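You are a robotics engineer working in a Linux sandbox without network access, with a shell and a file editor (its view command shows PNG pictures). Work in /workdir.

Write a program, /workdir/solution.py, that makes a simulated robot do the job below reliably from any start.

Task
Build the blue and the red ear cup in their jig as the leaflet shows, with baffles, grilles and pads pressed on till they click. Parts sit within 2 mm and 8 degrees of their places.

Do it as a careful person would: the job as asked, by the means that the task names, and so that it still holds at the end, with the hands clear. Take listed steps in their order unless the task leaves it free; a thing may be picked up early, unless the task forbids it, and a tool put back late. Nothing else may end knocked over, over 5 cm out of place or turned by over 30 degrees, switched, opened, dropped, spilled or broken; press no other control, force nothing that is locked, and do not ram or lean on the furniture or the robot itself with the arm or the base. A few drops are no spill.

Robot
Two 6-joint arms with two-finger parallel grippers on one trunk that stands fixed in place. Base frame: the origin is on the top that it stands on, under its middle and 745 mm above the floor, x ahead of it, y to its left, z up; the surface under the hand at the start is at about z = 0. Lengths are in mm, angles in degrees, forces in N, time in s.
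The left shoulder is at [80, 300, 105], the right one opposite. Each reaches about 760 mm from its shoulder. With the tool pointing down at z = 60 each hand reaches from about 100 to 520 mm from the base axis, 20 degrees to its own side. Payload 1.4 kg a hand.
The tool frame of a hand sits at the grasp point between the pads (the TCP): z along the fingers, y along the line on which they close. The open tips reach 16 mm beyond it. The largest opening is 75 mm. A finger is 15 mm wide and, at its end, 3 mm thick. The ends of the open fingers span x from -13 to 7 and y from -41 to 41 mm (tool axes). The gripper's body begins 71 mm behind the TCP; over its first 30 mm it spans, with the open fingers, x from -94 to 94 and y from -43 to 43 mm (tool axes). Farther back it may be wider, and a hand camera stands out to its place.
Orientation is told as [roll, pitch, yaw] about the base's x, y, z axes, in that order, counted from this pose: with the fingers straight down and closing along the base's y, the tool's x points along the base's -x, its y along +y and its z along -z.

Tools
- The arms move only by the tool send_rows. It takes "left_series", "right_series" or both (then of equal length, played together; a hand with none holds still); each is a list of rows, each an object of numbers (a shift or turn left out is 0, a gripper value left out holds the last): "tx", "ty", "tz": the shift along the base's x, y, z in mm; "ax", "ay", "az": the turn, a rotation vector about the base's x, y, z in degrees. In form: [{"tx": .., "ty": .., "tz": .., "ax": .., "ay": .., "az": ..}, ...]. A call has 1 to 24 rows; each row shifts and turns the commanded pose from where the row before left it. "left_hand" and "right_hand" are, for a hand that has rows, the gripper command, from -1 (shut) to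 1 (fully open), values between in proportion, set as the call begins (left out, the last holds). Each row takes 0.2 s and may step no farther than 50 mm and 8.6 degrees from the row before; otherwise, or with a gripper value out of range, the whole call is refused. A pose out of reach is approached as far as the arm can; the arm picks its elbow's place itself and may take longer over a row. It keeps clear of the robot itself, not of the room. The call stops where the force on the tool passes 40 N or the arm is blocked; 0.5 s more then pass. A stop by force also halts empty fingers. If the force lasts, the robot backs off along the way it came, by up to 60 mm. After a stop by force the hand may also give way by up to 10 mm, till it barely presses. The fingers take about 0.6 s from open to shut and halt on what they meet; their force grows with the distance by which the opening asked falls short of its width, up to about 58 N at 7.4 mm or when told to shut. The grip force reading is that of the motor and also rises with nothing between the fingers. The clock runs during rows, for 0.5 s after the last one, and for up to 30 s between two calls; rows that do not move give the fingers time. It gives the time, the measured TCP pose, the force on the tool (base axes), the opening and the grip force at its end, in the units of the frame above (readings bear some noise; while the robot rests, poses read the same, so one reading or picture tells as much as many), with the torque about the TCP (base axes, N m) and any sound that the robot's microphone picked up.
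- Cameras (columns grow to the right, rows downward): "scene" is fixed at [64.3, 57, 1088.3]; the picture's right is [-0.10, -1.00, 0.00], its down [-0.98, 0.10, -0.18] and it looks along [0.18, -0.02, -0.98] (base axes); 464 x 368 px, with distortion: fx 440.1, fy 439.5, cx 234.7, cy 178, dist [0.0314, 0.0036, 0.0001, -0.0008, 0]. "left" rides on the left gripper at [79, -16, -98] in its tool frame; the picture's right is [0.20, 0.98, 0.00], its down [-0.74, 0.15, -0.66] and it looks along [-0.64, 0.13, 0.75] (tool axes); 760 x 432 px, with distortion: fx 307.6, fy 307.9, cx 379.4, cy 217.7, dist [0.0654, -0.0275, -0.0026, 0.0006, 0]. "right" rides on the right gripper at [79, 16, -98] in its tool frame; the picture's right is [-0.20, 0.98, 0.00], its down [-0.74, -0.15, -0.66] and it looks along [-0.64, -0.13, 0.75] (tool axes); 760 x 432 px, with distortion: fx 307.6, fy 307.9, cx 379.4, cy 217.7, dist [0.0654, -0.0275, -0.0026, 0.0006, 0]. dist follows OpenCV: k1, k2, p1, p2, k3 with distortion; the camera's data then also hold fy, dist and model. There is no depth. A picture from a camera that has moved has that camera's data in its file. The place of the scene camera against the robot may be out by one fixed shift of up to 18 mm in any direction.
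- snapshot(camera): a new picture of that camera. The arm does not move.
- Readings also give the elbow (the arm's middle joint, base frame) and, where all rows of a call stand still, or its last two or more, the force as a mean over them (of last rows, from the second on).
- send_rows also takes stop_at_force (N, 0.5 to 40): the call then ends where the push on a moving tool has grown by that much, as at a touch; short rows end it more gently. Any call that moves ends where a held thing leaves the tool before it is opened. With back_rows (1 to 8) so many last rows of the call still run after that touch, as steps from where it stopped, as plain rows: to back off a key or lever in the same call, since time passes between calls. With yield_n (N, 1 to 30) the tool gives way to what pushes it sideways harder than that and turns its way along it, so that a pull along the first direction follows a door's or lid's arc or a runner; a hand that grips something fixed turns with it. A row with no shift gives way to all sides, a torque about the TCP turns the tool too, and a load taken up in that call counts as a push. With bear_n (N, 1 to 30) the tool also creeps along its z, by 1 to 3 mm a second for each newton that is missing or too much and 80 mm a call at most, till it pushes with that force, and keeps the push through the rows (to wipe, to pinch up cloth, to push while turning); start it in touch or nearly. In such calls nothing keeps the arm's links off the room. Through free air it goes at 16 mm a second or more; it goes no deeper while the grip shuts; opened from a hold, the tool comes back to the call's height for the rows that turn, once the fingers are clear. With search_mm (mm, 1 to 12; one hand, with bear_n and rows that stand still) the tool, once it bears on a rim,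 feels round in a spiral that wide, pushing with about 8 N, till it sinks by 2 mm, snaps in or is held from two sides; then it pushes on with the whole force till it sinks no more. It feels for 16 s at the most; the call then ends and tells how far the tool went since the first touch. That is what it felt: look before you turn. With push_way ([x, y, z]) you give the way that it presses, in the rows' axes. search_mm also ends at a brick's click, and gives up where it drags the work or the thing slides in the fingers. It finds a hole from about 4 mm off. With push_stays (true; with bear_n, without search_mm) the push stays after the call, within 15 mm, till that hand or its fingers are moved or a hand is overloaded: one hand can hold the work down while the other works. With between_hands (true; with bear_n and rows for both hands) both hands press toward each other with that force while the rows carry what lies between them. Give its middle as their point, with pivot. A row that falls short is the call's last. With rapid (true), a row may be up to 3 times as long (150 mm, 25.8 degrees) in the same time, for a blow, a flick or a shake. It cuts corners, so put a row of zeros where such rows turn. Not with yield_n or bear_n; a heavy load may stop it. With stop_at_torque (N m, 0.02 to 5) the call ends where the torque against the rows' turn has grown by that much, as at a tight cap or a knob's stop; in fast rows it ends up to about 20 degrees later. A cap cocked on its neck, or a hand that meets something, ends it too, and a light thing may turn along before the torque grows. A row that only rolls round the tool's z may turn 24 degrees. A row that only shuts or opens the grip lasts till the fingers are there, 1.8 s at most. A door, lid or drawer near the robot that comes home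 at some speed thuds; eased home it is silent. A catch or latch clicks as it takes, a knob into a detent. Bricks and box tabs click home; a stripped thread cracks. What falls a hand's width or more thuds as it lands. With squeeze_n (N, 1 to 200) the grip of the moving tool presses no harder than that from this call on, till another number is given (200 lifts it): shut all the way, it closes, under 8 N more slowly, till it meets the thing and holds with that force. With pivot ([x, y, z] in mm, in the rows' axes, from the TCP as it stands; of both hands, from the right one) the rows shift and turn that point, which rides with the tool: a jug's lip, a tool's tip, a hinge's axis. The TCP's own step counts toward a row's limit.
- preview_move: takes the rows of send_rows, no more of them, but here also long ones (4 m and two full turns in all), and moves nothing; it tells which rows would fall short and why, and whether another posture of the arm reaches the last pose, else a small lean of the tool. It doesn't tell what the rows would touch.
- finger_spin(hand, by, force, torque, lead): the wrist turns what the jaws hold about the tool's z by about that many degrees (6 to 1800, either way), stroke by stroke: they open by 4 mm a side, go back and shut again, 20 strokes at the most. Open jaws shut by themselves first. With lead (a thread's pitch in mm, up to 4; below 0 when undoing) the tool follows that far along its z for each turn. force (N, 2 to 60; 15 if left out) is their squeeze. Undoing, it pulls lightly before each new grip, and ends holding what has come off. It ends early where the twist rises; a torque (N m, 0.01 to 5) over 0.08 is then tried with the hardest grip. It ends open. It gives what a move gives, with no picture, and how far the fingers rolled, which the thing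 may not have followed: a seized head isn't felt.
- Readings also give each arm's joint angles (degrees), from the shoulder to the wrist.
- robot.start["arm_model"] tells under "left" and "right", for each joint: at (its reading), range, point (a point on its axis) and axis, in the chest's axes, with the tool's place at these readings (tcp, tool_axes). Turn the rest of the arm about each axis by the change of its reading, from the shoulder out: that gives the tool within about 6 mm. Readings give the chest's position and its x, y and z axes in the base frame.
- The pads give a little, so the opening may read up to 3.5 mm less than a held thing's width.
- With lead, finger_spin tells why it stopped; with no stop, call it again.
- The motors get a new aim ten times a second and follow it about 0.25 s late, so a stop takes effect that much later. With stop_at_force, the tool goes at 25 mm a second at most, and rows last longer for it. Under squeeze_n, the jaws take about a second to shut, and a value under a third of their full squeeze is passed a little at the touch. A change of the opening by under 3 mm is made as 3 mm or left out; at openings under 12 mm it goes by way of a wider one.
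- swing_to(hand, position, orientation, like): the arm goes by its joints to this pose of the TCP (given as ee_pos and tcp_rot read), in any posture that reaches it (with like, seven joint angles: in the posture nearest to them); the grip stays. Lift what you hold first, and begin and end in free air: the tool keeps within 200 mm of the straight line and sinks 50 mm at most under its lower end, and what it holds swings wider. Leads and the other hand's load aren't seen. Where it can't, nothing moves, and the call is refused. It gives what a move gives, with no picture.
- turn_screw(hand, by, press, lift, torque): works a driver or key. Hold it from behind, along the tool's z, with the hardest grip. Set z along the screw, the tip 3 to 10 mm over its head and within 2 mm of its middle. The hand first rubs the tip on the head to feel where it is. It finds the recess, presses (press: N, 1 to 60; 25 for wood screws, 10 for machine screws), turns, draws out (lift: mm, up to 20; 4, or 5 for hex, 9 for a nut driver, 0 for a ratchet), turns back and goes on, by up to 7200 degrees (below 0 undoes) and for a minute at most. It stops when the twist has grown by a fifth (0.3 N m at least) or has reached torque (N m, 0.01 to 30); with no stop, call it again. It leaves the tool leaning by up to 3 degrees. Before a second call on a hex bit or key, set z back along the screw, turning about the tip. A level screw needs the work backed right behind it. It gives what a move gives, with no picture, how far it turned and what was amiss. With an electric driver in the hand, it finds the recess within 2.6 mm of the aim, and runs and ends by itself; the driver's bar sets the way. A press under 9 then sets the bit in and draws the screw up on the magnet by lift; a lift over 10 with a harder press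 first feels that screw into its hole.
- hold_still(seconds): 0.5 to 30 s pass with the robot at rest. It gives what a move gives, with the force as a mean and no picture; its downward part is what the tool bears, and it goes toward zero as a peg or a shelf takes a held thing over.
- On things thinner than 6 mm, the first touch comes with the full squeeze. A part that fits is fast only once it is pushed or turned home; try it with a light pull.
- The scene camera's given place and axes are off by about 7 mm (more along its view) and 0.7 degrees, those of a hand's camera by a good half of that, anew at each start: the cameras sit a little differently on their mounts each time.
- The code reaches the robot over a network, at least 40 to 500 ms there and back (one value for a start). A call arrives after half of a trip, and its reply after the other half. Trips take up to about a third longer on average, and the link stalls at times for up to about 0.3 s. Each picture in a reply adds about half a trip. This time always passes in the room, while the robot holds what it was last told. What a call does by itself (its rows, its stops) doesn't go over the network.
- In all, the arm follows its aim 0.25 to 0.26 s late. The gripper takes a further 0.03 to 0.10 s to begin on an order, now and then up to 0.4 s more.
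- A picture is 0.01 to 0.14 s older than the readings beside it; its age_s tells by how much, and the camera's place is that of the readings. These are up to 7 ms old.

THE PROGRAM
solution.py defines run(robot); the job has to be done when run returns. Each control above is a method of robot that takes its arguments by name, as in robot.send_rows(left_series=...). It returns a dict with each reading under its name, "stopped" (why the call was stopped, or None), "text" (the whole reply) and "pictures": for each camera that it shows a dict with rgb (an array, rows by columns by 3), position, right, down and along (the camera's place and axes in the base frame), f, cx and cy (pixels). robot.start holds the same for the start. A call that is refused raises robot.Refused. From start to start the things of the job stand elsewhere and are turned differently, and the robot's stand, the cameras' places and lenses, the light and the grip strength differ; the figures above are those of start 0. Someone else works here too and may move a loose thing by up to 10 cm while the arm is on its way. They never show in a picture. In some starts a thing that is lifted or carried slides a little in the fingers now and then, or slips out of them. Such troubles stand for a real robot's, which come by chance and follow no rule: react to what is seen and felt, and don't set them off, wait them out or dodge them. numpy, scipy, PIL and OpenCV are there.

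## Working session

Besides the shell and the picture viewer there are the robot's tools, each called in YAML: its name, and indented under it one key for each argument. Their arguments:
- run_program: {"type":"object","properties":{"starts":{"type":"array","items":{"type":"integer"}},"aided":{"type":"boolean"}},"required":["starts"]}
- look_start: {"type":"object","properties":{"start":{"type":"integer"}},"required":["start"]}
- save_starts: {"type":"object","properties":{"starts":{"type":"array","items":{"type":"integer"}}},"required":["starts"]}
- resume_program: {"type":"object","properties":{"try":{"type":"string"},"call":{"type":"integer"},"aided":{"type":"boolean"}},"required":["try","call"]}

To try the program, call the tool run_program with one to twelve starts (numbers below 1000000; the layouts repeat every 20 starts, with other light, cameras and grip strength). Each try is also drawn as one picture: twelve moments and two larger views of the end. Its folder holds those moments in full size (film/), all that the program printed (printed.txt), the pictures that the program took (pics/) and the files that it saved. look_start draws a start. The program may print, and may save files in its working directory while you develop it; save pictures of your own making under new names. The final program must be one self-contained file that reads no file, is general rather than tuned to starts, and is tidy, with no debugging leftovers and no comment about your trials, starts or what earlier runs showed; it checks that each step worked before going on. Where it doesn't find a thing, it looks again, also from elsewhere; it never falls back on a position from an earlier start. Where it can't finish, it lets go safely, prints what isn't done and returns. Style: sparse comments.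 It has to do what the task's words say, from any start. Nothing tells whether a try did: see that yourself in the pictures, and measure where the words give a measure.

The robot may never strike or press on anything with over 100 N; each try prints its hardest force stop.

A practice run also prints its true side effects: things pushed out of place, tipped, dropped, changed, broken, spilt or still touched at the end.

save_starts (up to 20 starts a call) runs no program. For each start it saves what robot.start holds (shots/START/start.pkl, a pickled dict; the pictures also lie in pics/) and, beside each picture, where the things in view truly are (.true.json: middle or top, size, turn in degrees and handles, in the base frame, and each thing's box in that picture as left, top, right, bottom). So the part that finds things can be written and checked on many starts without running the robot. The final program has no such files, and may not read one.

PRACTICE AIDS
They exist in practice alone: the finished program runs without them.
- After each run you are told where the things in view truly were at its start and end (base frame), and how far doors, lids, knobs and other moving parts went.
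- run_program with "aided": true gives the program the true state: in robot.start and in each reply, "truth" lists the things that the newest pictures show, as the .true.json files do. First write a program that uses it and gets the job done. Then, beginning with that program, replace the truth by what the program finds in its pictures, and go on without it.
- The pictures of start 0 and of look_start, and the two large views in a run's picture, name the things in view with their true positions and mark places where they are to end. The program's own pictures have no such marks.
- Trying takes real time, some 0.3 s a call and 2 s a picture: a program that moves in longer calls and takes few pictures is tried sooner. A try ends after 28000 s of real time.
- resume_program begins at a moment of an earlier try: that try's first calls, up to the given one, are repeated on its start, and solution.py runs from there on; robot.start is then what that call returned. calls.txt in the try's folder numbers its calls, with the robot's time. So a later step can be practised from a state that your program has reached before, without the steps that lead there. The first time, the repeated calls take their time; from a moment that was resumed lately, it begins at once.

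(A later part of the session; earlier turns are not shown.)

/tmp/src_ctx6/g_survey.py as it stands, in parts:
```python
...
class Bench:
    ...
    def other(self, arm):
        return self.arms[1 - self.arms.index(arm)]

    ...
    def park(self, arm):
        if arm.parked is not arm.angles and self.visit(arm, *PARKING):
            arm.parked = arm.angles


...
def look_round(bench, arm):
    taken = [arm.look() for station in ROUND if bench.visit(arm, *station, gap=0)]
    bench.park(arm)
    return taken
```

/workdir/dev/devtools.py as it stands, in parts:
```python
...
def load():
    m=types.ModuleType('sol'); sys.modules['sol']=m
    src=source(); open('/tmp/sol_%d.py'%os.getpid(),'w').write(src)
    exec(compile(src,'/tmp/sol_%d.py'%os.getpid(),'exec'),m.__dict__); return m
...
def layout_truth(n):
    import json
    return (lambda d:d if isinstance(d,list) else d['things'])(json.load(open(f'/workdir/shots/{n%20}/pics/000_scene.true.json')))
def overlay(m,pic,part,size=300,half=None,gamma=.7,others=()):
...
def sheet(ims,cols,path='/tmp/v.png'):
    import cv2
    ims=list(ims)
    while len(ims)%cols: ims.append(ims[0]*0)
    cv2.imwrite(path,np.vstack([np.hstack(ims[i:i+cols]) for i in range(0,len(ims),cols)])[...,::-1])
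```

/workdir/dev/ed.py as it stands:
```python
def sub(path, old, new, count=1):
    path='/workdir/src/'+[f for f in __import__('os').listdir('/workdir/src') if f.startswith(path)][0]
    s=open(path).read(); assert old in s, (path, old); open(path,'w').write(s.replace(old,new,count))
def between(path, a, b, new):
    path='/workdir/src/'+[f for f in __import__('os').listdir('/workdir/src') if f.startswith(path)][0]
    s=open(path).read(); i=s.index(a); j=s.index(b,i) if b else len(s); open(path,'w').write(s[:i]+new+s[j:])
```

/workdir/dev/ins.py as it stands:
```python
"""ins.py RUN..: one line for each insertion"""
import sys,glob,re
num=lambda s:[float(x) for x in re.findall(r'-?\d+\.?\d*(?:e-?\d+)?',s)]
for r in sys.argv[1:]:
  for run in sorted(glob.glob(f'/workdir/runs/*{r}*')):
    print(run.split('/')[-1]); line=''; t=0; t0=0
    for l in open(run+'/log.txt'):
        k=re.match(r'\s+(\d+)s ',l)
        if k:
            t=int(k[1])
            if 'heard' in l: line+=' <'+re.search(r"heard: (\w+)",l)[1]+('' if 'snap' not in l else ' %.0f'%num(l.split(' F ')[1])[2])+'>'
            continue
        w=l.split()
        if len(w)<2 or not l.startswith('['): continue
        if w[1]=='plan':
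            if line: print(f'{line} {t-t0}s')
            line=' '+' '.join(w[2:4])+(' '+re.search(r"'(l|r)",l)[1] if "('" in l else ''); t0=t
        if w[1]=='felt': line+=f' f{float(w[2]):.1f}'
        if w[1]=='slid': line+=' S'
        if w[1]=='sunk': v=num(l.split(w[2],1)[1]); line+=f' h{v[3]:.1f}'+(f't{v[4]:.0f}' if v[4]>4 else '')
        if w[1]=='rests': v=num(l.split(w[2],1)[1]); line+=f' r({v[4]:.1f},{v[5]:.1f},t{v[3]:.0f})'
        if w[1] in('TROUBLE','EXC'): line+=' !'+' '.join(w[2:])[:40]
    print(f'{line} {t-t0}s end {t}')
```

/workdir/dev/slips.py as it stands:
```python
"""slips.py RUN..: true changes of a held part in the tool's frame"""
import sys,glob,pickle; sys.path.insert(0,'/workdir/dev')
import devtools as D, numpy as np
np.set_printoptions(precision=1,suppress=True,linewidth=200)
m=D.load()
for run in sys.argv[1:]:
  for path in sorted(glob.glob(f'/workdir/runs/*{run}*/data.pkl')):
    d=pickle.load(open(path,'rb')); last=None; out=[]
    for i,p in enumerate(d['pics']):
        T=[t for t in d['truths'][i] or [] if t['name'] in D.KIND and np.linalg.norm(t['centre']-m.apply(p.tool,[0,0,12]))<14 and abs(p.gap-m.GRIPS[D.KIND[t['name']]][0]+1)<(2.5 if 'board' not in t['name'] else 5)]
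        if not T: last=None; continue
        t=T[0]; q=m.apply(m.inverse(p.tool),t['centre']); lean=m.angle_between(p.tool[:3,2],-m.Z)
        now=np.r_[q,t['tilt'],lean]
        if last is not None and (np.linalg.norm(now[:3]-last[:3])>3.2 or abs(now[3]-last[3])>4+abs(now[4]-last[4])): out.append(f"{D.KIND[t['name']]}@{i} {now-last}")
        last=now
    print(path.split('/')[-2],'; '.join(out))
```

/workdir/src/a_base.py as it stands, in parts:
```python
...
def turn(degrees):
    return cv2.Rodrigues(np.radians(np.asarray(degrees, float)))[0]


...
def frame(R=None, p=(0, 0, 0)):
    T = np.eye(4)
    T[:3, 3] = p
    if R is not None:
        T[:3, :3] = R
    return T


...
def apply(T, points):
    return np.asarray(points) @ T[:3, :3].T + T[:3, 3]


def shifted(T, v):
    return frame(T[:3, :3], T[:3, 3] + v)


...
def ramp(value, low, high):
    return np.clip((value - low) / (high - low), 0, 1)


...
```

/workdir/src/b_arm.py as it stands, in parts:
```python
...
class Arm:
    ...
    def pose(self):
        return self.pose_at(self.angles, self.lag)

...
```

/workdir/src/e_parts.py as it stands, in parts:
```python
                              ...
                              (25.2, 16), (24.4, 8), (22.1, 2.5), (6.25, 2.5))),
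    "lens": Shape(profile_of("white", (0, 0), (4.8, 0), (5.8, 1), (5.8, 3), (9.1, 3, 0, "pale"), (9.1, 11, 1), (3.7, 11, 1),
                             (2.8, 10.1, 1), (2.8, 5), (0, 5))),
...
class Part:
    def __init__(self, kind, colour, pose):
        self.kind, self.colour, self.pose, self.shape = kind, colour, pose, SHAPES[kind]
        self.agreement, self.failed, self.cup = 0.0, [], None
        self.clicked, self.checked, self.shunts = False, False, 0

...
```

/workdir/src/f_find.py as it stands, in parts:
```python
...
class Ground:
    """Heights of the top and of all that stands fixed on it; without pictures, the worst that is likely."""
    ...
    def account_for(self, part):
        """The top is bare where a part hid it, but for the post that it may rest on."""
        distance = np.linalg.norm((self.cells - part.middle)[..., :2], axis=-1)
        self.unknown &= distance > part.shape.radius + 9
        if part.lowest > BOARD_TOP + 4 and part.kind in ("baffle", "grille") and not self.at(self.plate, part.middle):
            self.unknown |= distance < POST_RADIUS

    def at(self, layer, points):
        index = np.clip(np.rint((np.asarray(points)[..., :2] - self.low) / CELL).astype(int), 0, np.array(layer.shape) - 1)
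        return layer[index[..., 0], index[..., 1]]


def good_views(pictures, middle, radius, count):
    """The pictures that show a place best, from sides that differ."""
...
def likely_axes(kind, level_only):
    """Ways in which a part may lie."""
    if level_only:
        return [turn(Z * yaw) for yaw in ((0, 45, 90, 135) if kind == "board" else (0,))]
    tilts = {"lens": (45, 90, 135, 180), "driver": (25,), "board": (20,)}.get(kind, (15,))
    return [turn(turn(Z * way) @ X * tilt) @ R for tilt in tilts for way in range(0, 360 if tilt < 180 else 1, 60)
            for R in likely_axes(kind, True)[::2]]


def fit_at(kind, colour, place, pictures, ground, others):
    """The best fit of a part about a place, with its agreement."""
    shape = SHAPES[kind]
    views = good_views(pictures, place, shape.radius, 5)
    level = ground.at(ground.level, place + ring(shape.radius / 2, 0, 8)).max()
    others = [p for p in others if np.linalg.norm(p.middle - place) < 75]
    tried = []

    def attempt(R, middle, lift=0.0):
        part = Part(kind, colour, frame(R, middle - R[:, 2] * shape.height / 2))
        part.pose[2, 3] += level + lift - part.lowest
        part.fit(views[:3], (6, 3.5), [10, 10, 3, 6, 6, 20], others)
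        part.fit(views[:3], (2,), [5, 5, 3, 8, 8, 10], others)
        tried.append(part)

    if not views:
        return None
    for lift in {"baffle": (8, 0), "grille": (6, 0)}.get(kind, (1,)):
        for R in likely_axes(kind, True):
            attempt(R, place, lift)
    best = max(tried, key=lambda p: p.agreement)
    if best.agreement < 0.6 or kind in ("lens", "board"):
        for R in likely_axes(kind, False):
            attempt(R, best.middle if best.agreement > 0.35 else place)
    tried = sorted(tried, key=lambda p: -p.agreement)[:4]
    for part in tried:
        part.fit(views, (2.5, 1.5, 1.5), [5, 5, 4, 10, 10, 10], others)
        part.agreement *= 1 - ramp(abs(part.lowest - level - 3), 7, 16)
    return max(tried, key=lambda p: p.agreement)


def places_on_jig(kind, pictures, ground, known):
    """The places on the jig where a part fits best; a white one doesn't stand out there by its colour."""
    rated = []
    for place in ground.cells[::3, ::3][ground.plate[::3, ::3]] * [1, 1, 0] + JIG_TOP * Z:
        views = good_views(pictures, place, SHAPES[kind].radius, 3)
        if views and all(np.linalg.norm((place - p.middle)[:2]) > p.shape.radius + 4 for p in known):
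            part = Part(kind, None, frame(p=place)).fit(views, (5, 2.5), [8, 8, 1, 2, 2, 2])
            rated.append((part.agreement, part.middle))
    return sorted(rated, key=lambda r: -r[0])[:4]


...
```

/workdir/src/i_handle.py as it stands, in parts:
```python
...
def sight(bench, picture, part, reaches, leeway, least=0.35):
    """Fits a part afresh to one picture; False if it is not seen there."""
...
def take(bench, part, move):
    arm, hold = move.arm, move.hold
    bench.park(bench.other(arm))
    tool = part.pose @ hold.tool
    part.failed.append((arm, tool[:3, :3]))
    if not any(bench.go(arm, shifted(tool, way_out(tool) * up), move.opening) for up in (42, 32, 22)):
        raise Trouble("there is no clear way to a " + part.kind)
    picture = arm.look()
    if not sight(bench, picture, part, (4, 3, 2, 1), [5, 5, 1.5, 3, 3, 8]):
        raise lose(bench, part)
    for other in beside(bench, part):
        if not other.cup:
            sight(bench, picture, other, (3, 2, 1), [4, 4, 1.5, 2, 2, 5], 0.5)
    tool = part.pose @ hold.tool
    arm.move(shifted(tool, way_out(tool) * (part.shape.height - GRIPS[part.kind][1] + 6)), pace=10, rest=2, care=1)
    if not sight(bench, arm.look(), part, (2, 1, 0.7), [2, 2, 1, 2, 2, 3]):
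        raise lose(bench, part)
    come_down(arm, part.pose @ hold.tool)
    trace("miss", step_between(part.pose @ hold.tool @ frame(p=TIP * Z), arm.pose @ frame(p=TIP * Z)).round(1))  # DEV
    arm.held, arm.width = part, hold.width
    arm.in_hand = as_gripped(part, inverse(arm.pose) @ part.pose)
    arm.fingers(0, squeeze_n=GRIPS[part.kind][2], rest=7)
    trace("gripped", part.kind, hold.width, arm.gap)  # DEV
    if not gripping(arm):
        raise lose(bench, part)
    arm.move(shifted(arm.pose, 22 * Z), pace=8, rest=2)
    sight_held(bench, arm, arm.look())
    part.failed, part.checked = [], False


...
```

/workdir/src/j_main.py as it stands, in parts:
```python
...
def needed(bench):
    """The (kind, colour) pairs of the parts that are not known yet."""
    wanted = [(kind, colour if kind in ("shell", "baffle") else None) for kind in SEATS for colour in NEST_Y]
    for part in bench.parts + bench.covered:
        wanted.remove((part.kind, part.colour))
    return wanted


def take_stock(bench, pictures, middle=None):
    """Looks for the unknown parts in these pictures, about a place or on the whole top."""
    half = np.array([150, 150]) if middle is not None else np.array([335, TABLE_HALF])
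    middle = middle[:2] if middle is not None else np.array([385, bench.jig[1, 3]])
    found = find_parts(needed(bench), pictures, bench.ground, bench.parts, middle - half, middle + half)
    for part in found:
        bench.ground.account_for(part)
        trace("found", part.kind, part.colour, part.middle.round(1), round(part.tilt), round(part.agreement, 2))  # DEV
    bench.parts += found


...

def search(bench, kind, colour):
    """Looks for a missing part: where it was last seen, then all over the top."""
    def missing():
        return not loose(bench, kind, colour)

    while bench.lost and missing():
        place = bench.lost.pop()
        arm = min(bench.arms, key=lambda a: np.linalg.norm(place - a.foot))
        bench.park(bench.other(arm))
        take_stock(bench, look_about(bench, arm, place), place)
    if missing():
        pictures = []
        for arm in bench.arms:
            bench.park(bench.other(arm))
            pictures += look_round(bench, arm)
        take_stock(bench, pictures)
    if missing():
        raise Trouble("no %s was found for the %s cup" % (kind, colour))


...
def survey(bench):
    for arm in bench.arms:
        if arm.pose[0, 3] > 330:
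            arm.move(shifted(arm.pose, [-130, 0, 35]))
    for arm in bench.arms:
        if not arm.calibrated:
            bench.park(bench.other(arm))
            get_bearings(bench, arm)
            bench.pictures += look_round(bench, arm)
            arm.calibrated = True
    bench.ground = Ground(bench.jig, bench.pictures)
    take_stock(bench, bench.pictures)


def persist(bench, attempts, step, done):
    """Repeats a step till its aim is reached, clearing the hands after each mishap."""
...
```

View /tmp/v.png

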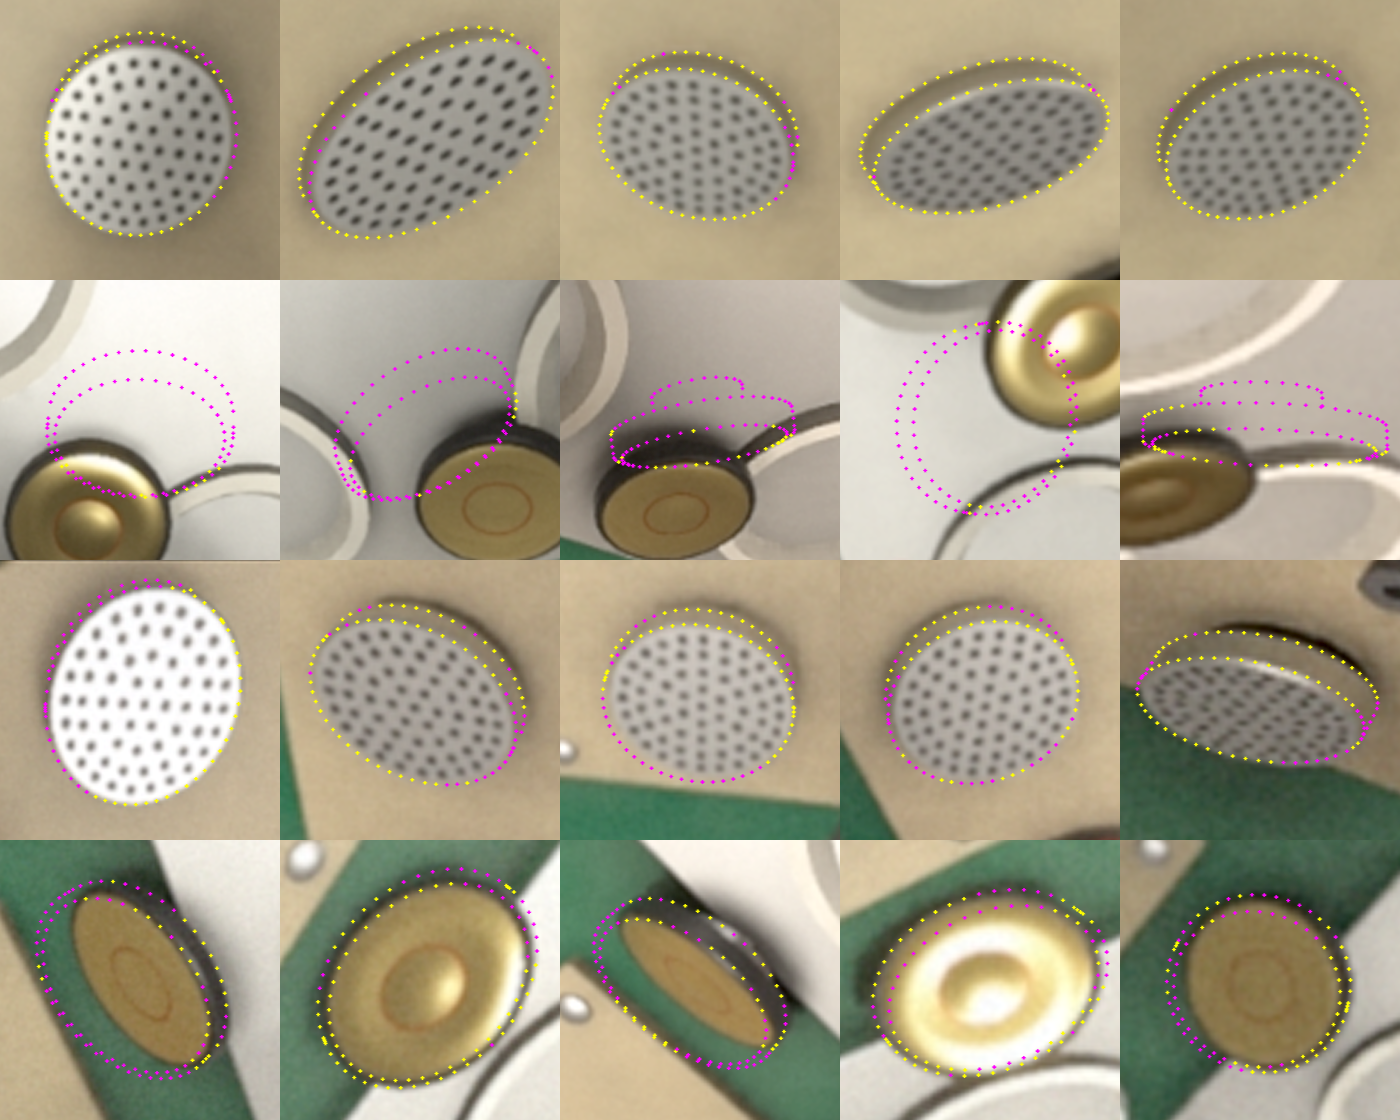

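```bash
cd /workdir && PYTHONPATH=dev python - <<'EOF'
from ed import *
sub('f','"driver": (25,), "board": (20,)}','"driver": (20, 35), "board": (20,)}')
between('f','def fit_at(','def places_on_jig(','''def fit_at(kind, colour, place, pictures, ground, others):
    """The best fit of a part about a place, with its agreement."""
    shape = SHAPES[kind]
    views = good_views(pictures, place, shape.radius, 5)
    others = [p for p in others if np.linalg.norm(p.middle - place) < 75]
    tried = []

    def attempt(R, middle, lift=0.0):
        part = Part(kind, colour, frame(R, middle - R[:, 2] * shape.height / 2))
        part.pose[2, 3] += lift - ground.gap_under(part)
        part.fit(views[:3], (6, 3.5), [10, 10, 3, 6, 6, 20], others)
        part.fit(views[:3], (2,), [5, 5, 3, 8, 8, 10], others)
        tried.append(part)

    if not views:
        return None
    for lift in {"baffle": (8, 0), "grille": (6, 0)}.get(kind, (0,)):
        for R in likely_axes(kind, True):
            attempt(R, place, lift)
    best = max(tried, key=lambda p: p.agreement)
    if best.agreement < 0.6 or kind in ("lens", "board"):
        for R in likely_axes(kind, False):
            attempt(R, best.middle if best.agreement > 0.35 else place)
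    tried = sorted(tried, key=lambda p: -p.agreement)[:4]
    for part in tried:
        part.fit(views, (3, 2), [5, 5, 4, 10, 10, 10], others)
        part.fit(views, (1.5, 1.5), [5, 5, 4, 10, 10, 10], others)
        part.agreement *= 1 - ramp(abs(ground.gap_under(part) - 3), 7, 16)
    return max(tried, key=lambda p: p.agreement)


''')
sub('f','''    def at(self, layer, points):''','''    def gap_under(self, part):
        rims = apply(part.pose, part.shape.rims[:, :3])
        return np.percentile(rims[:, 2] - self.at(self.level, rims), 2)

    def at(self, layer, points):''')
EOF
(python dev/t7.py 00 01 02 03 05 > /tmp/a.txt & python dev/t7.py 06_026 07 08 15 > /tmp/b.txt; wait; cat /tmp/a.txt /tmp/b.txt); for k in board driver grille pad; do echo $k; python dev/libfit.py $k; done
```

```text
00_011_start0 27s 14 weakest 0.54 driver false 0.36 grille BAD lens 0.72 [ 450.5 -256.    11.1] e[ 2.5 -0.   3.1] t130/43
01_025_start41 26s 14 weakest 0.59 driver false 0.19 driver
02_025_start42 26s 14 weakest 0.53 grille false 0.56 baffle
03_012_start23 27s 14 weakest 0.57 driver false 0.45 grille
05_026_start45 27s 14 weakest 0.50 driver false 0.40 grille
06_026_start46 32s 14 weakest 0.59 grille false 0.38 baffle
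07_026_start47 30s 14 weakest 0.65 grille false 0.44 baffle
08_026_start48 27s 14 weakest 0.50 grille false 0.45 baffle BAD grille 0.50 [ 316.3 -333.    14. ] e[-0.7  2.  -2. ] t11/0
15_012_start35 26s 14 weakest 0.54 driver false 0.75 grille BAD grille 0.75 [ 317.4 -286.2   15.5] e[   0.4 -701.2   -0.5] t1/0
board
held,cup (0, 0) 37 agr min 0.65 mean 0.90 tilt err 0.5 max 0.9 yaw rms 0.4 max 1.1 dz 0.4+-0.7
held,cup (0, 1) 14 agr min 0.71 mean 0.85 tilt err 0.6 max 1.0 yaw rms 0.6 max 0.8 dz 0.1+-0.6
held,cup (1, 0) 8 agr min 0.59 mean 0.78 tilt err 1.1 max 2.4 yaw rms 0.6 max 1.0 dz 0.6+-0.7
held,cup (1, 1) 24 agr min 0.49 mean 0.71 tilt err 1.6 max 5.5 yaw rms 0.7 max 1.6 dz -0.0+-0.9
driver
held,cup (0, 0) 68 agr min 0.61 mean 0.80 tilt err 0.6 max 9.4 yaw rms 13.7 max 80.2 dz -0.2+-0.9
held,cup (0, 1) 13 agr min 0.81 mean 0.91 tilt err 0.6 max 0.9 yaw rms 0.0 max 0.0 dz -0.8+-0.1
held,cup (1, 0) 20 agr min 0.50 mean 0.85 tilt err 0.5 max 1.0 yaw rms 37.1 max 66.1 dz -0.1+-1.1
held,cup (1, 1) 86 agr min 0.70 mean 0.83 tilt err 0.5 max 5.9 yaw rms 21.0 max 63.7 dz -0.6+-0.4
grille
held,cup (0, 0) 27 agr min 0.47 mean 0.65 tilt err 1.0 max 2.7 yaw rms 0.0 max 0.0 dz -1.2+-1.1
held,cup (0, 1) 19 agr min 0.57 mean 0.66 tilt err 1.5 max 7.5 yaw rms 28.6 max 88.6 dz -0.1+-0.8
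held,cup (1, 0) 21 agr min 0.60 mean 0.93 tilt err 0.4 max 0.9 yaw rms 19.2 max 88.1 dz 0.3+-0.6
held,cup (1, 1) 21 agr min 0.62 mean 0.82 tilt err 0.8 max 6.3 yaw rms 50.3 max 89.3 dz 0.1+-0.7
pad
held,cup (0, 0) 24 agr min 0.69 mean 0.84 tilt err 1.3 max 2.3 yaw rms 24.3 max 60.5 dz 0.3+-0.9
held,cup (0, 1) 12 agr min 0.75 mean 0.80 tilt err 0.6 max 1.2 yaw rms 0.0 max 0.0 dz -0.2+-0.4
held,cup (1, 0) 12 agr min 0.67 mean 0.78 tilt err 0.4 max 1.1 yaw rms 0.0 max 0.0 dz 0.1+-0.4
held,cup (1, 1) 5 agr min 0.70 mean 0.80 tilt err 0.5 max 1.1 yaw rms 0.0 max 0.0 dz -0.4+-0.6
```

```bash
cd /workdir && cat > dev/t12.py <<'EOF'
import sys,glob,pickle; sys.path.insert(0,'/workdir/dev')
import devtools as D, numpy as np, cv2, time
np.set_printoptions(precision=1,suppress=True,linewidth=220)
m=D.load(); ims=[]
for a in sys.argv[1:]:
    f,xy=a.split(':'); xy=np.array(xy.split(','),float); kind='lens'
    d=pickle.load(open(glob.glob(f'/workdir/surv/{f}*')[0],'rb')); P,jig=d['P'],d['jig']; g=m.Ground(jig,P)
    p=m.fit_at(kind,None,np.r_[xy,8],P,g,[]); V=m.good_views(P,p.middle,9,5)
    for flip in (0,1):
        if flip: p.pose=p.pose@m.frame(m.turn(m.X*180),14*m.Z)
        p.fit(V,(2,1.5,1.5),[3,3,3,8,8,8]); print(a,round(p.agreement,2),p.middle,round(p.tilt),round(g.gap_under(p),1))
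        ims+=[D.overlay(m,v,m.Part(kind,None,m.shifted(p.pose,s)),280) for v,s in zip(V,p.shifts)]
D.sheet(ims,5)
EOF
python dev/t12.py 00:448,-256 15:$(python -c "
import sys; sys.path.insert(0,'dev'); import devtools as D
print(','.join(map(str,[t['centre'][:2] for t in D.layout_truth(15) if t['name']=='lamp lens' and t['tilt']>10][0])))")
```

```text
00:448,-256 0.71 [ 449.  -256.1    9.5] 42 -3.6
00:448,-256 0.63 [ 451.  -256.    11.8] 139 -0.4
15:357.0,38.0 0.93 [356.4  36.5  10.2] 93 1.4
15:357.0,38.0 0.56 [359.3  36.5  10. ] 87 1.4
```

View /tmp/v.png

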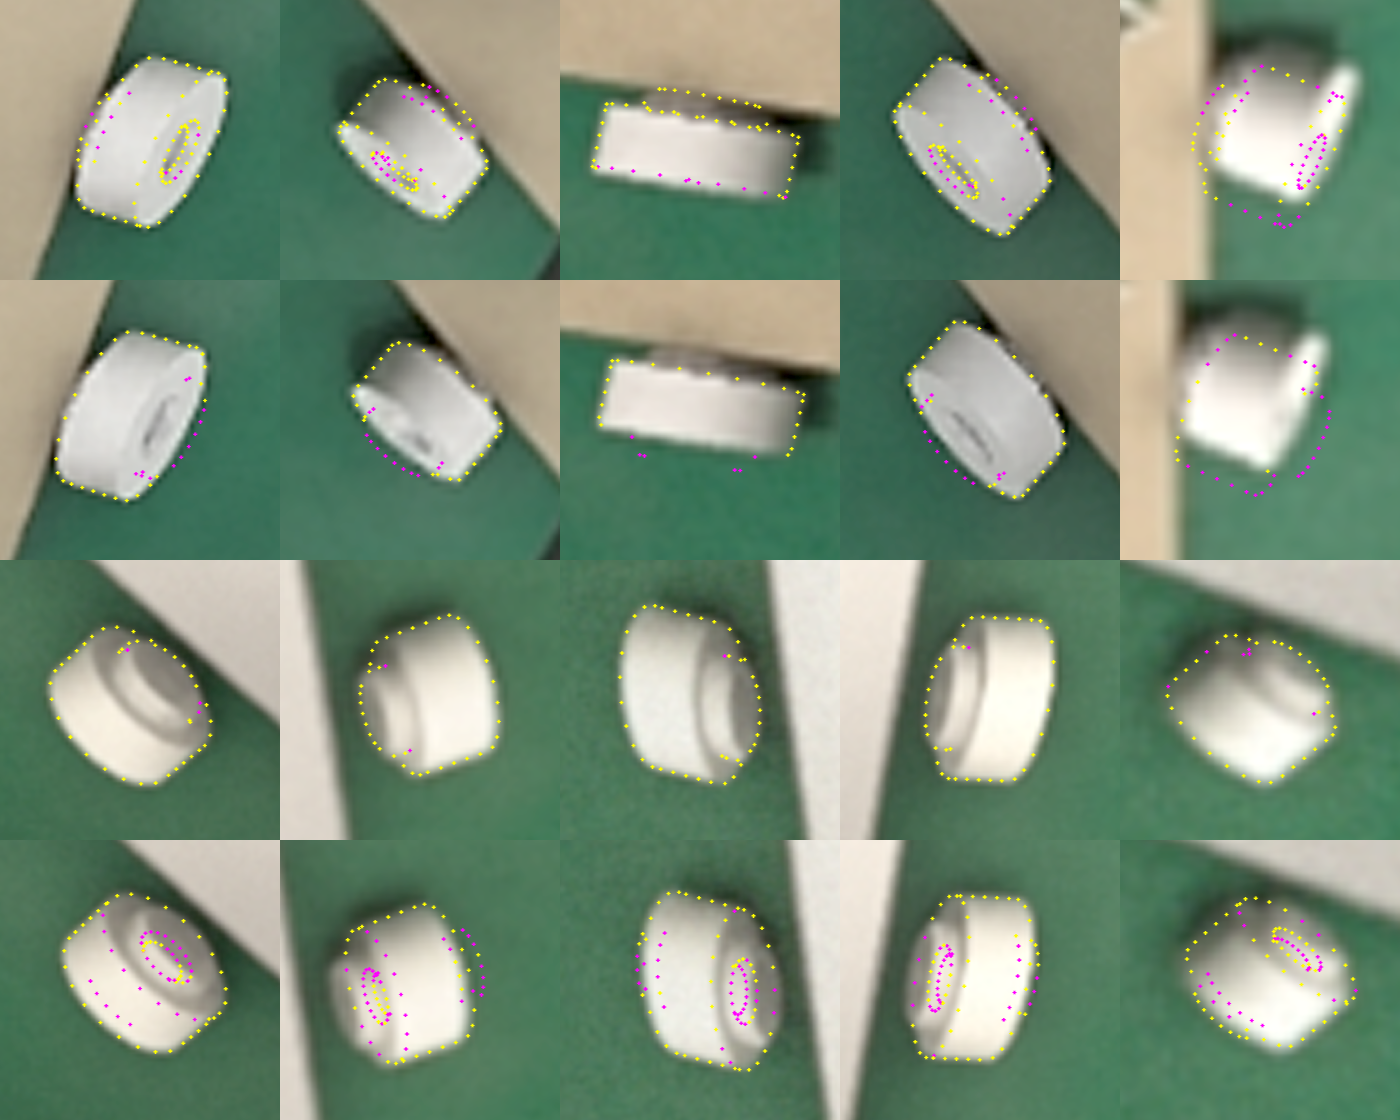

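```bash
cd /workdir && PYTHONPATH=dev python - <<'EOF'
from ed import *
sub('e','(0, 0), (4.8, 0), (5.8, 1), (5.8, 3), (9.1, 3, 0, "pale")','(0, 0), (4.9, 0, 1), (5.8, 1), (5.8, 3), (9.1, 3, 1, "pale")')
sub('e','self.clicked, self.checked, self.shunts = False, False, 0','self.clicked = self.checked = self.sought = False\n        self.shunts = 0')
sub('i','''    if not sight(bench, picture, part, (4, 3, 2, 1), [5, 5, 1.5, 3, 3, 8]):''','''    if not sight(bench, picture, part, (4, 3, 2, 1), [5, 5, 1.5, 3, 3, 8], 0.35 if part.sought or part.kind == "grille" else 0.55):''')
sub('j','''        bench.ground.account_for(part)
''','''        bench.ground.account_for(part)
        part.sought = pictures is not bench.pictures
''')
sub('j','''    if missing():
        pictures = []
        for arm in bench.arms:
            bench.park(bench.other(arm))
            pictures += look_round(bench, arm)
        take_stock(bench, pictures)
''','''    if missing():
        look_again(bench)
''')
sub('j','''def search(''','''def look_again(bench):
    pictures = []
    for arm in bench.arms:
        bench.park(bench.other(arm))
        pictures += look_round(bench, arm)
    take_stock(bench, pictures)


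def search(''')
sub('j','''    take_stock(bench, bench.pictures)
''','''    take_stock(bench, bench.pictures)
    if needed(bench):
        look_again(bench)
''')
EOF
python dev/t12.py 00:448,-256 15:357,38;  python dev/t7.py 00 08; python dev/libfit.py lens
```

```text
00:448,-256 0.71 [ 449.  -256.1    9.5] 42 -3.6
00:448,-256 0.62 [ 450.6 -256.    11.4] 133 -1.0
15:357,38 0.6 [356.3  36.9  10.1] 90 1.3
15:357,38 0.55 [359.4  36.3   9.9] 85 1.4
00_011_start0 26s 14 weakest 0.54 driver false 0.36 grille
08_026_start48 26s 14 weakest 0.50 grille false 0.45 baffle BAD grille 0.50 [ 316.3 -333.    14. ] e[-0.7  2.  -2. ] t11/0
held,cup (0, 0) 29 agr min 0.76 mean 0.92 tilt err 0.3 max 0.6 yaw rms 0.0 max 0.0 dz 1.8+-0.5
held,cup (0, 1) 14 agr min 0.53 mean 0.84 tilt err 2.4 max 26.6 yaw rms 6.8 max 25.5 dz 0.6+-1.1
held,cup (1, 0) 3 agr min 0.76 mean 0.80 tilt err 0.9 max 1.4 yaw rms 0.0 max 0.0 dz 0.9+-0.8
held,cup (1, 1) 30 agr min 0.39 mean 0.79 tilt err 1.1 max 6.5 yaw rms 16.3 max 53.2 dz -0.2+-1.1
```

run_program:
  starts: [49,50,51,52]
  aided: true

```text
start 49: the program ran to its end; ended at 1140 s after 990 calls; force stops 0; side effects: none; picture: runs/027_start49/film.png
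truly, at the start (base frame, mm): cup shell middle [364.0, 336.0, 18.0], turned 55.0 degrees; lamp lens middle [429.0, 133.0, 5.0], turned -83.0 degrees; round lamp board middle [487.0, 478.0, 7.0], turned 23.0 degrees; speaker driver middle [293.0, 227.0, 11.0], turned -138.0 degrees; cup shell middle [237.0, -290.0, 12.0], turned -28.0 degrees; round lamp board middle [131.0, -111.0, 7.0], turned 3.0 degrees; speaker driver middle [379.0, -360.0, 6.0], turned -52.0 degrees; baffle ring middle [399.0, 460.0, 18.0], turned -90.0 degrees; speaker grille middle [317.0, 465.0, 16.0], turned -90.0 degrees; ear pad middle [183.0, 291.0, 8.0], turned 68.0 degrees; baffle ring middle [399.0, -230.0, 18.0], turned -90.0 degrees; speaker grille middle [317.0, -235.0, 16.0], turned -90.0 degrees; leaflet middle [587.0, 175.0, 133.0], turned -85.0 degrees; small driver carton middle [657.0, -355.0, 50.0], turned -95.0 degrees; small pad carton middle [657.0, 595.0, 50.0], turned -92.0 degrees
truly, at the end (base frame, mm): cup shell middle [297.0, 168.0, 20.0], turned 11.0 degrees; cup shell middle [296.0, 63.0, 20.0], turned -31.0 degrees; baffle ring middle [297.0, 168.0, 33.0], turned -149.0 degrees; speaker grille middle [297.0, 168.0, 41.0], turned -162.0 degrees; ear pad middle [297.0, 168.0, 46.0], turned 99.0 degrees; baffle ring middle [296.0, 63.0, 33.0], turned -49.0 degrees; speaker grille middle [296.0, 63.0, 41.0], turned -48.0 degrees; ear pad middle [296.0, 63.0, 46.0], turned -30.0 degrees; leaflet middle [587.0, 175.0, 133.0], turned -85.0 degrees; small driver carton middle [657.0, -355.0, 50.0], turned -95.0 degrees
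Trying again: the right arm does not reach that far
Trying again: the left arm was stopped (out of reach)
Both cups are built.

start 50: the program ran to its end; ended at 1196 s after 827 calls; force stops 1, the hardest at 40 N; side effects: none; picture: runs/027_start50/film.png
truly, at the start (base frame, mm): cup shell middle [423.0, -84.0, 12.0], turned -97.0 degrees; lamp lens middle [239.0, 118.0, 5.0], turned -173.0 degrees; round lamp board middle [327.0, -34.0, 15.0], turned 133.0 degrees; speaker driver middle [223.0, 396.0, 6.0], turned -177.0 degrees; cup shell middle [336.0, -278.0, 18.0], turned 26.0 degrees; lamp lens middle [311.0, 26.0, 13.0], turned 46.0 degrees; round lamp board middle [255.0, -274.0, 7.0], turned 111.0 degrees; speaker driver middle [343.0, -117.0, 14.0], turned -71.0 degrees; baffle ring middle [399.0, 310.0, 18.0], turned -90.0 degrees; speaker grille middle [399.0, 237.0, 10.0], turned -96.0 degrees; ear pad middle [410.0, 9.0, 8.0], turned -137.0 degrees; baffle ring middle [399.0, -380.0, 18.0], turned -90.0 degrees; speaker grille middle [317.0, -385.0, 16.0], turned -90.0 degrees; ear pad middle [323.0, -520.0, 8.0], turned 120.0 degrees; leaflet middle [593.0, -59.0, 133.0], turned -88.0 degrees; small pad carton middle [657.0, 445.0, 50.0], turned -92.0 degrees
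truly, at the end (base frame, mm): cup shell middle [296.0, 18.0, 20.0], turned -43.0 degrees; speaker driver middle [296.0, 18.0, 36.0], turned 163.0 degrees; cup shell middle [297.0, -88.0, 20.0], turned 66.0 degrees; speaker driver middle [298.0, -88.0, 37.0], turned -28.0 degrees; baffle ring middle [296.0, 18.0, 33.0], turned -137.0 degrees; speaker grille middle [399.0, 237.0, 10.0], turned -96.0 degrees; ear pad middle [410.0, 9.0, 8.0], turned -137.0 degrees; baffle ring middle [297.0, -88.0, 33.0], turned -34.0 degrees; speaker grille middle [317.0, -385.0, 16.0], turned -90.0 degrees; ear pad middle [323.0, -520.0, 8.0], turned 120.0 degrees; small pad carton middle [657.0, 445.0, 50.0], turned -92.0 degrees; leaflet middle [593.0, -59.0, 133.0], turned -88.0 degrees; small driver carton middle [657.0, -505.0, 50.0], turned -95.0 degrees
Trying again: a lens is not where it was
Trying again: a lens is not where it was
Trying again: a driver does not sit well in the red cup
Trying again: a driver is not where it was
Trying again: no driver was found for the red cup
EXC

start 51: the program ran to its end; ended at 1021 s after 861 calls; force stops 0; side effects: none; picture: runs/027_start51/film.png
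truly, at the start (base frame, mm): cup shell middle [422.0, 87.0, 12.0], turned 37.0 degrees; round lamp board middle [287.0, 232.0, 13.0], turned 10.0 degrees; speaker driver middle [239.0, 129.0, 10.0], turned 141.0 degrees; cup shell middle [517.0, -268.0, 12.0], turned 2.0 degrees; lamp lens middle [432.0, -356.0, 5.0], turned 1.0 degrees; round lamp board middle [216.0, -342.0, 7.0], turned 143.0 degrees; speaker driver middle [261.0, -15.0, 14.0], turned 76.0 degrees; baffle ring middle [399.0, 410.0, 18.0], turned -90.0 degrees; speaker grille middle [317.0, 415.0, 16.0], turned -90.0 degrees; ear pad middle [354.0, 320.0, 14.0], turned 13.0 degrees; baffle ring middle [399.0, -280.0, 18.0], turned -90.0 degrees; speaker grille middle [317.0, -285.0, 16.0], turned -90.0 degrees; ear pad middle [326.0, -149.0, 14.0], turned 103.0 degrees; small driver carton middle [657.0, -405.0, 50.0], turned -95.0 degrees; leaflet middle [589.0, 40.0, 133.0], turned -92.0 degrees; small pad carton middle [657.0, 545.0, 50.0], turned -92.0 degrees
truly, at the end (base frame, mm): cup shell middle [296.0, 117.0, 20.0], turned -1.0 degrees; cup shell middle [297.0, 12.0, 20.0], turned 67.0 degrees; baffle ring middle [296.0, 117.0, 33.0], turned -145.0 degrees; speaker grille middle [296.0, 117.0, 41.0], turned -159.0 degrees; ear pad middle [296.0, 117.0, 46.0], turned -26.0 degrees; baffle ring middle [297.0, 12.0, 33.0], turned -41.0 degrees; speaker grille middle [297.0, 12.0, 41.0], turned -52.0 degrees; ear pad middle [297.0, 12.0, 46.0], turned 126.0 degrees; small driver carton middle [657.0, -405.0, 50.0], turned -95.0 degrees; leaflet middle [589.0, 40.0, 133.0], turned -92.0 degrees
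Trying again: a board is not where it was
Both cups are built.

start 52: the program ran to its end; ended at 822 s after 909 calls; force stops 0; side effects: ec driver red is still touched; picture: runs/027_start52/film.png
truly, at the start (base frame, mm): cup shell middle [538.0, 175.0, 12.0], turned -63.0 degrees; lamp lens middle [432.0, -164.0, 5.0], turned 166.0 degrees; round lamp board middle [388.0, -62.0, 7.0], turned -103.0 degrees; speaker driver middle [438.0, 312.0, 6.0], turned 163.0 degrees; cup shell middle [351.0, -376.0, 18.0], turned 8.0 degrees; lamp lens middle [416.0, -240.0, 5.0], turned 29.0 degrees; round lamp board middle [384.0, -182.0, 7.0], turned 80.0 degrees; speaker driver middle [288.0, -133.0, 14.0], turned 18.0 degrees; baffle ring middle [399.0, 210.0, 18.0], turned -90.0 degrees; speaker grille middle [340.0, 127.0, 10.0], turned -125.0 degrees; ear pad middle [209.0, 197.0, 8.0], turned -157.0 degrees; baffle ring middle [399.0, -480.0, 18.0], turned -90.0 degrees; speaker grille middle [317.0, -485.0, 16.0], turned -90.0 degrees; ear pad middle [507.0, -405.0, 8.0], turned -63.0 degrees; small pad carton middle [657.0, 345.0, 50.0], turned -92.0 degrees; leaflet middle [617.0, -96.0, 133.0], turned -88.0 degrees
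truly, at the end (base frame, mm): cup shell middle [296.0, -83.0, 20.0], turned 177.0 degrees; speaker driver middle [297.0, -83.0, 36.0], turned 105.0 degrees; cup shell middle [297.0, -187.0, 20.0], turned 47.0 degrees; round lamp board middle [296.0, -186.0, 21.0], turned 89.0 degrees; speaker driver middle [367.0, 303.0, 29.0], turned 124.0 degrees; baffle ring middle [296.0, -83.0, 33.0], turned -135.0 degrees; baffle ring middle [297.0, -187.0, 33.0], turned -32.0 degrees; speaker grille middle [317.0, -485.0, 16.0], turned -90.0 degrees; ear pad middle [507.0, -405.0, 8.0], turned -63.0 degrees; small pad carton middle [657.0, 345.0, 50.0], turned -92.0 degrees; leaflet middle [617.0, -96.0, 133.0], turned -88.0 degrees
Trying again: the left arm does not reach that far
Trying again: the left arm does not reach that far
Trying again: there is no clear way to the red cup
Trying again: there is no clear way to the red cup
Trying again: there is no clear way to the red cup
EXC
```

```bash
cd /workdir; python dev/ins.py 027_start49 027_start50 027_start51 027_start52 | cut -c1-200; python dev/slips.py 027_; grep -h "stopped\|force" runs/027_start50/log.txt | grep -v press | cut -c1-250 | head
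```

```text
027_start49
 aside driver l S 58s
 shell blue l h0.6 r(0.1,-1.2,t1) 39s
 aside pad l 28s
 shell red r h-0.1 r(0.1,-1.2,t0) 49s
 lens blue l f0.8 h0.2 r(-0.1,0.4,t0) 58s
 lens red l S f1.5 h0.3 r(0.0,0.2,t0) 57s
 board blue l S S f-1.8 h0.0 r(-0.6,-0.1,t0) 54s
 board red l S f0.7 h0.3 r(-0.5,-0.4,t0) 46s
 baffle blue l h2.1 r(-0.3,1.0,t0) <snap 23> r(-0.0,-0.1,t0) 66s
 baffle red r h0.3 r(0.1,-0.5,t1) <snap 20> r(0.1,-1.6,t0) 72s
 driver blue l f-0.3 h3.4 r(-0.4,0.8,t0) 53s
 driver red r f-0.8 h2.4 r(0.3,1.2,t0) 63s
 grille blue l h2.6 r(0.2,2.0,t0) <snap 22> r(-0.1,0.6,t0) 69s
 grille red r h1.6 r(0.2,1.3,t0) <snap 16> !the right arm does not reach that far r(0.1,0.6,t0) r(-0.1,0.7,t0) r(-0.0,0.7,t0) 80s
 pad blue l !the left arm was stopped (out of reach) 13s
 pad blue l S h2.2 r(-0.5,1.8,t0) <snap 22> r(-0.2,0.4,t0) 111s
 pad red l S S h2.2 r(-0.1,1.6,t0) <snap 16> r(-0.1,0.5,t0) 58s end 1140
027_start50
 aside board r 59s
 aside lens l !a lens is not where it was 34s
 shell blue r h0.4 r(0.4,-1.9,t0) 48s
 aside driver r 35s
 shell red r h0.3 r(0.0,-2.0,t1) 41s
 lens blue l f0.7 h0.2 r(0.3,0.4,t0) 82s
 lens red 0s
 aside lens l S S !a lens is not where it was 58s
 lens red r f0.4 h0.3 r(0.3,0.4,t0) 82s
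 board blue r f0.2 h-0.2 r(0.3,-0.4,t0) 56s
 board red r S f0.7 h0.1 r(0.2,-0.4,t0) 60s
 baffle blue l h1.9 r(0.1,1.3,t0) <snap 24> r(-0.1,-0.0,t0) 68s
 baffle red r h0.7 r(1.0,0.6,t0) <snap 29> r(0.9,0.0,t0) 68s
 driver blue l f-0.3 h2.0 r(0.1,0.7,t0) 59s
 driver red r f-0.4 h2.0 r(0.1,3.2,t4) r(-0.3,2.9,t4) r(0.1,3.1,t4) r(-0.3,2.4,t4) r(-0.4,1.8,t4) !a driver does not sit well in the red cu 99s
 driver red r !a driver is not where it was !no driver was found for the red cup !Traceback (most recent call last): 152s end 1196
027_start51
 aside driver l S 53s
 shell blue l h1.1 r(0.0,0.1,t0) 38s
 aside driver r 34s
 shell red r h0.1 r(0.6,-1.7,t1) 37s
 lens blue l S f0.7 h0.2 r(0.2,0.5,t0) 59s
 lens red r f0.8 h0.3 r(0.2,0.2,t0) 49s
 board blue l !a board is not where it was 9s
 board blue r f0.8 h0.1 r(-0.0,-0.1,t0) 77s
 board red l S f-0.2 h0.6 r(-0.5,-0.1,t0) 46s
 baffle blue l h1.9 r(-0.0,1.1,t0) <snap 22> r(0.2,0.1,t0) 55s
 baffle red r h1.9 r(-0.0,0.3,t0) <snap 28> r(0.0,-0.4,t0) 64s
 driver blue l f-0.1 h3.1 r(-0.4,1.1,t0) 42s
 driver red r f-0.2 h3.0 r(0.6,0.7,t0) 49s
 grille blue l h1.8 r(0.1,2.0,t0) <snap 22> r(0.1,2.0,t1) r(0.0,0.6,t0) 64s
 grille red r S h1.6 r(-0.2,1.3,t0) <snap 28> r(0.1,0.7,t0) 62s
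 pad blue l h1.6 r(0.8,1.2,t0) <snap 15> r(0.4,1.2,t0) 56s
 pad red r h1.5 r(0.2,1.6,t0) <snap 22> r(0.2,1.3,t0) 70s end 1021
027_start52
 aside driver r S 52s
 shell blue l !the left arm does not reach that far S 30s
 shell blue l h0.5 r(-0.5,-1.3,t0) 49s
 shell red r S h-1.0 r(0.4,-1.9,t1) 35s
 lens blue r f0.6 h0.4 r(-0.1,0.4,t0) 50s
 lens red r f0.1 h0.5 r(-0.1,0.6,t0) 52s
 board blue r S f-0.4 h0.1 r(0.2,0.4,t0) 48s
 board red r S f0.8 h-0.1 r(0.1,-0.3,t0) 43s
 baffle blue l h1.7 r(0.2,0.7,t0) !the left arm does not reach that far 53s
 baffle blue r S h-0.1 r(0.1,0.5,t0) <snap 29> r(0.2,-0.4,t0) 59s
 baffle red r h0.4 r(0.1,1.0,t0) <snap 20> r(-0.3,0.2,t0) 59s
 driver blue l f-1.0 h2.0 r(-0.1,1.3,t0) 56s
 driver red l !there is no clear way to the red cup 47s
 driver red l !there is no clear way to the red cup 29s
 driver red l !there is no clear way to the red cup !Traceback (most recent call last): 13s end 822
027_start49 driver@47 [  1.8   1.1  -0.7 -35.   -1.7]; board@95 [-2.8 -2.   1.1  0.  -1. ]; driver@133 [-1.5 -2.9  0.8 -1.   0.5]; baffle@182 [ 0.2  0.2 13.3 -1.  -1.8]; baffle@191 [-0.1 -0.6 13.2 -2.  -1.6]
027_start50 lens@89 [  2.9   0.3  -1.3 -64.   15.9]
027_start51 driver@47 [ -2.1  -0.4   0.7 -30.   -6.8]; lens@74 [  1.3   2.3   0.6 -45.    0.6]; baffle@180 [-0.2  1.2 13.4 -1.  -1.7]; baffle@189 [ 0.5 -0.3 13.3 -1.  -1. ]
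027_start52 
    701s r n2 tip [ 258.  -277.6    8.3] F [-0.2  0.4 -0.6] gap 23.0  ['stops so far: 1, the hardest at 40 N', 'stopped in row 2 (right hand): the force on the tool passed its limit at 40 N (the readings are from after the stop); the commanded pose i
```

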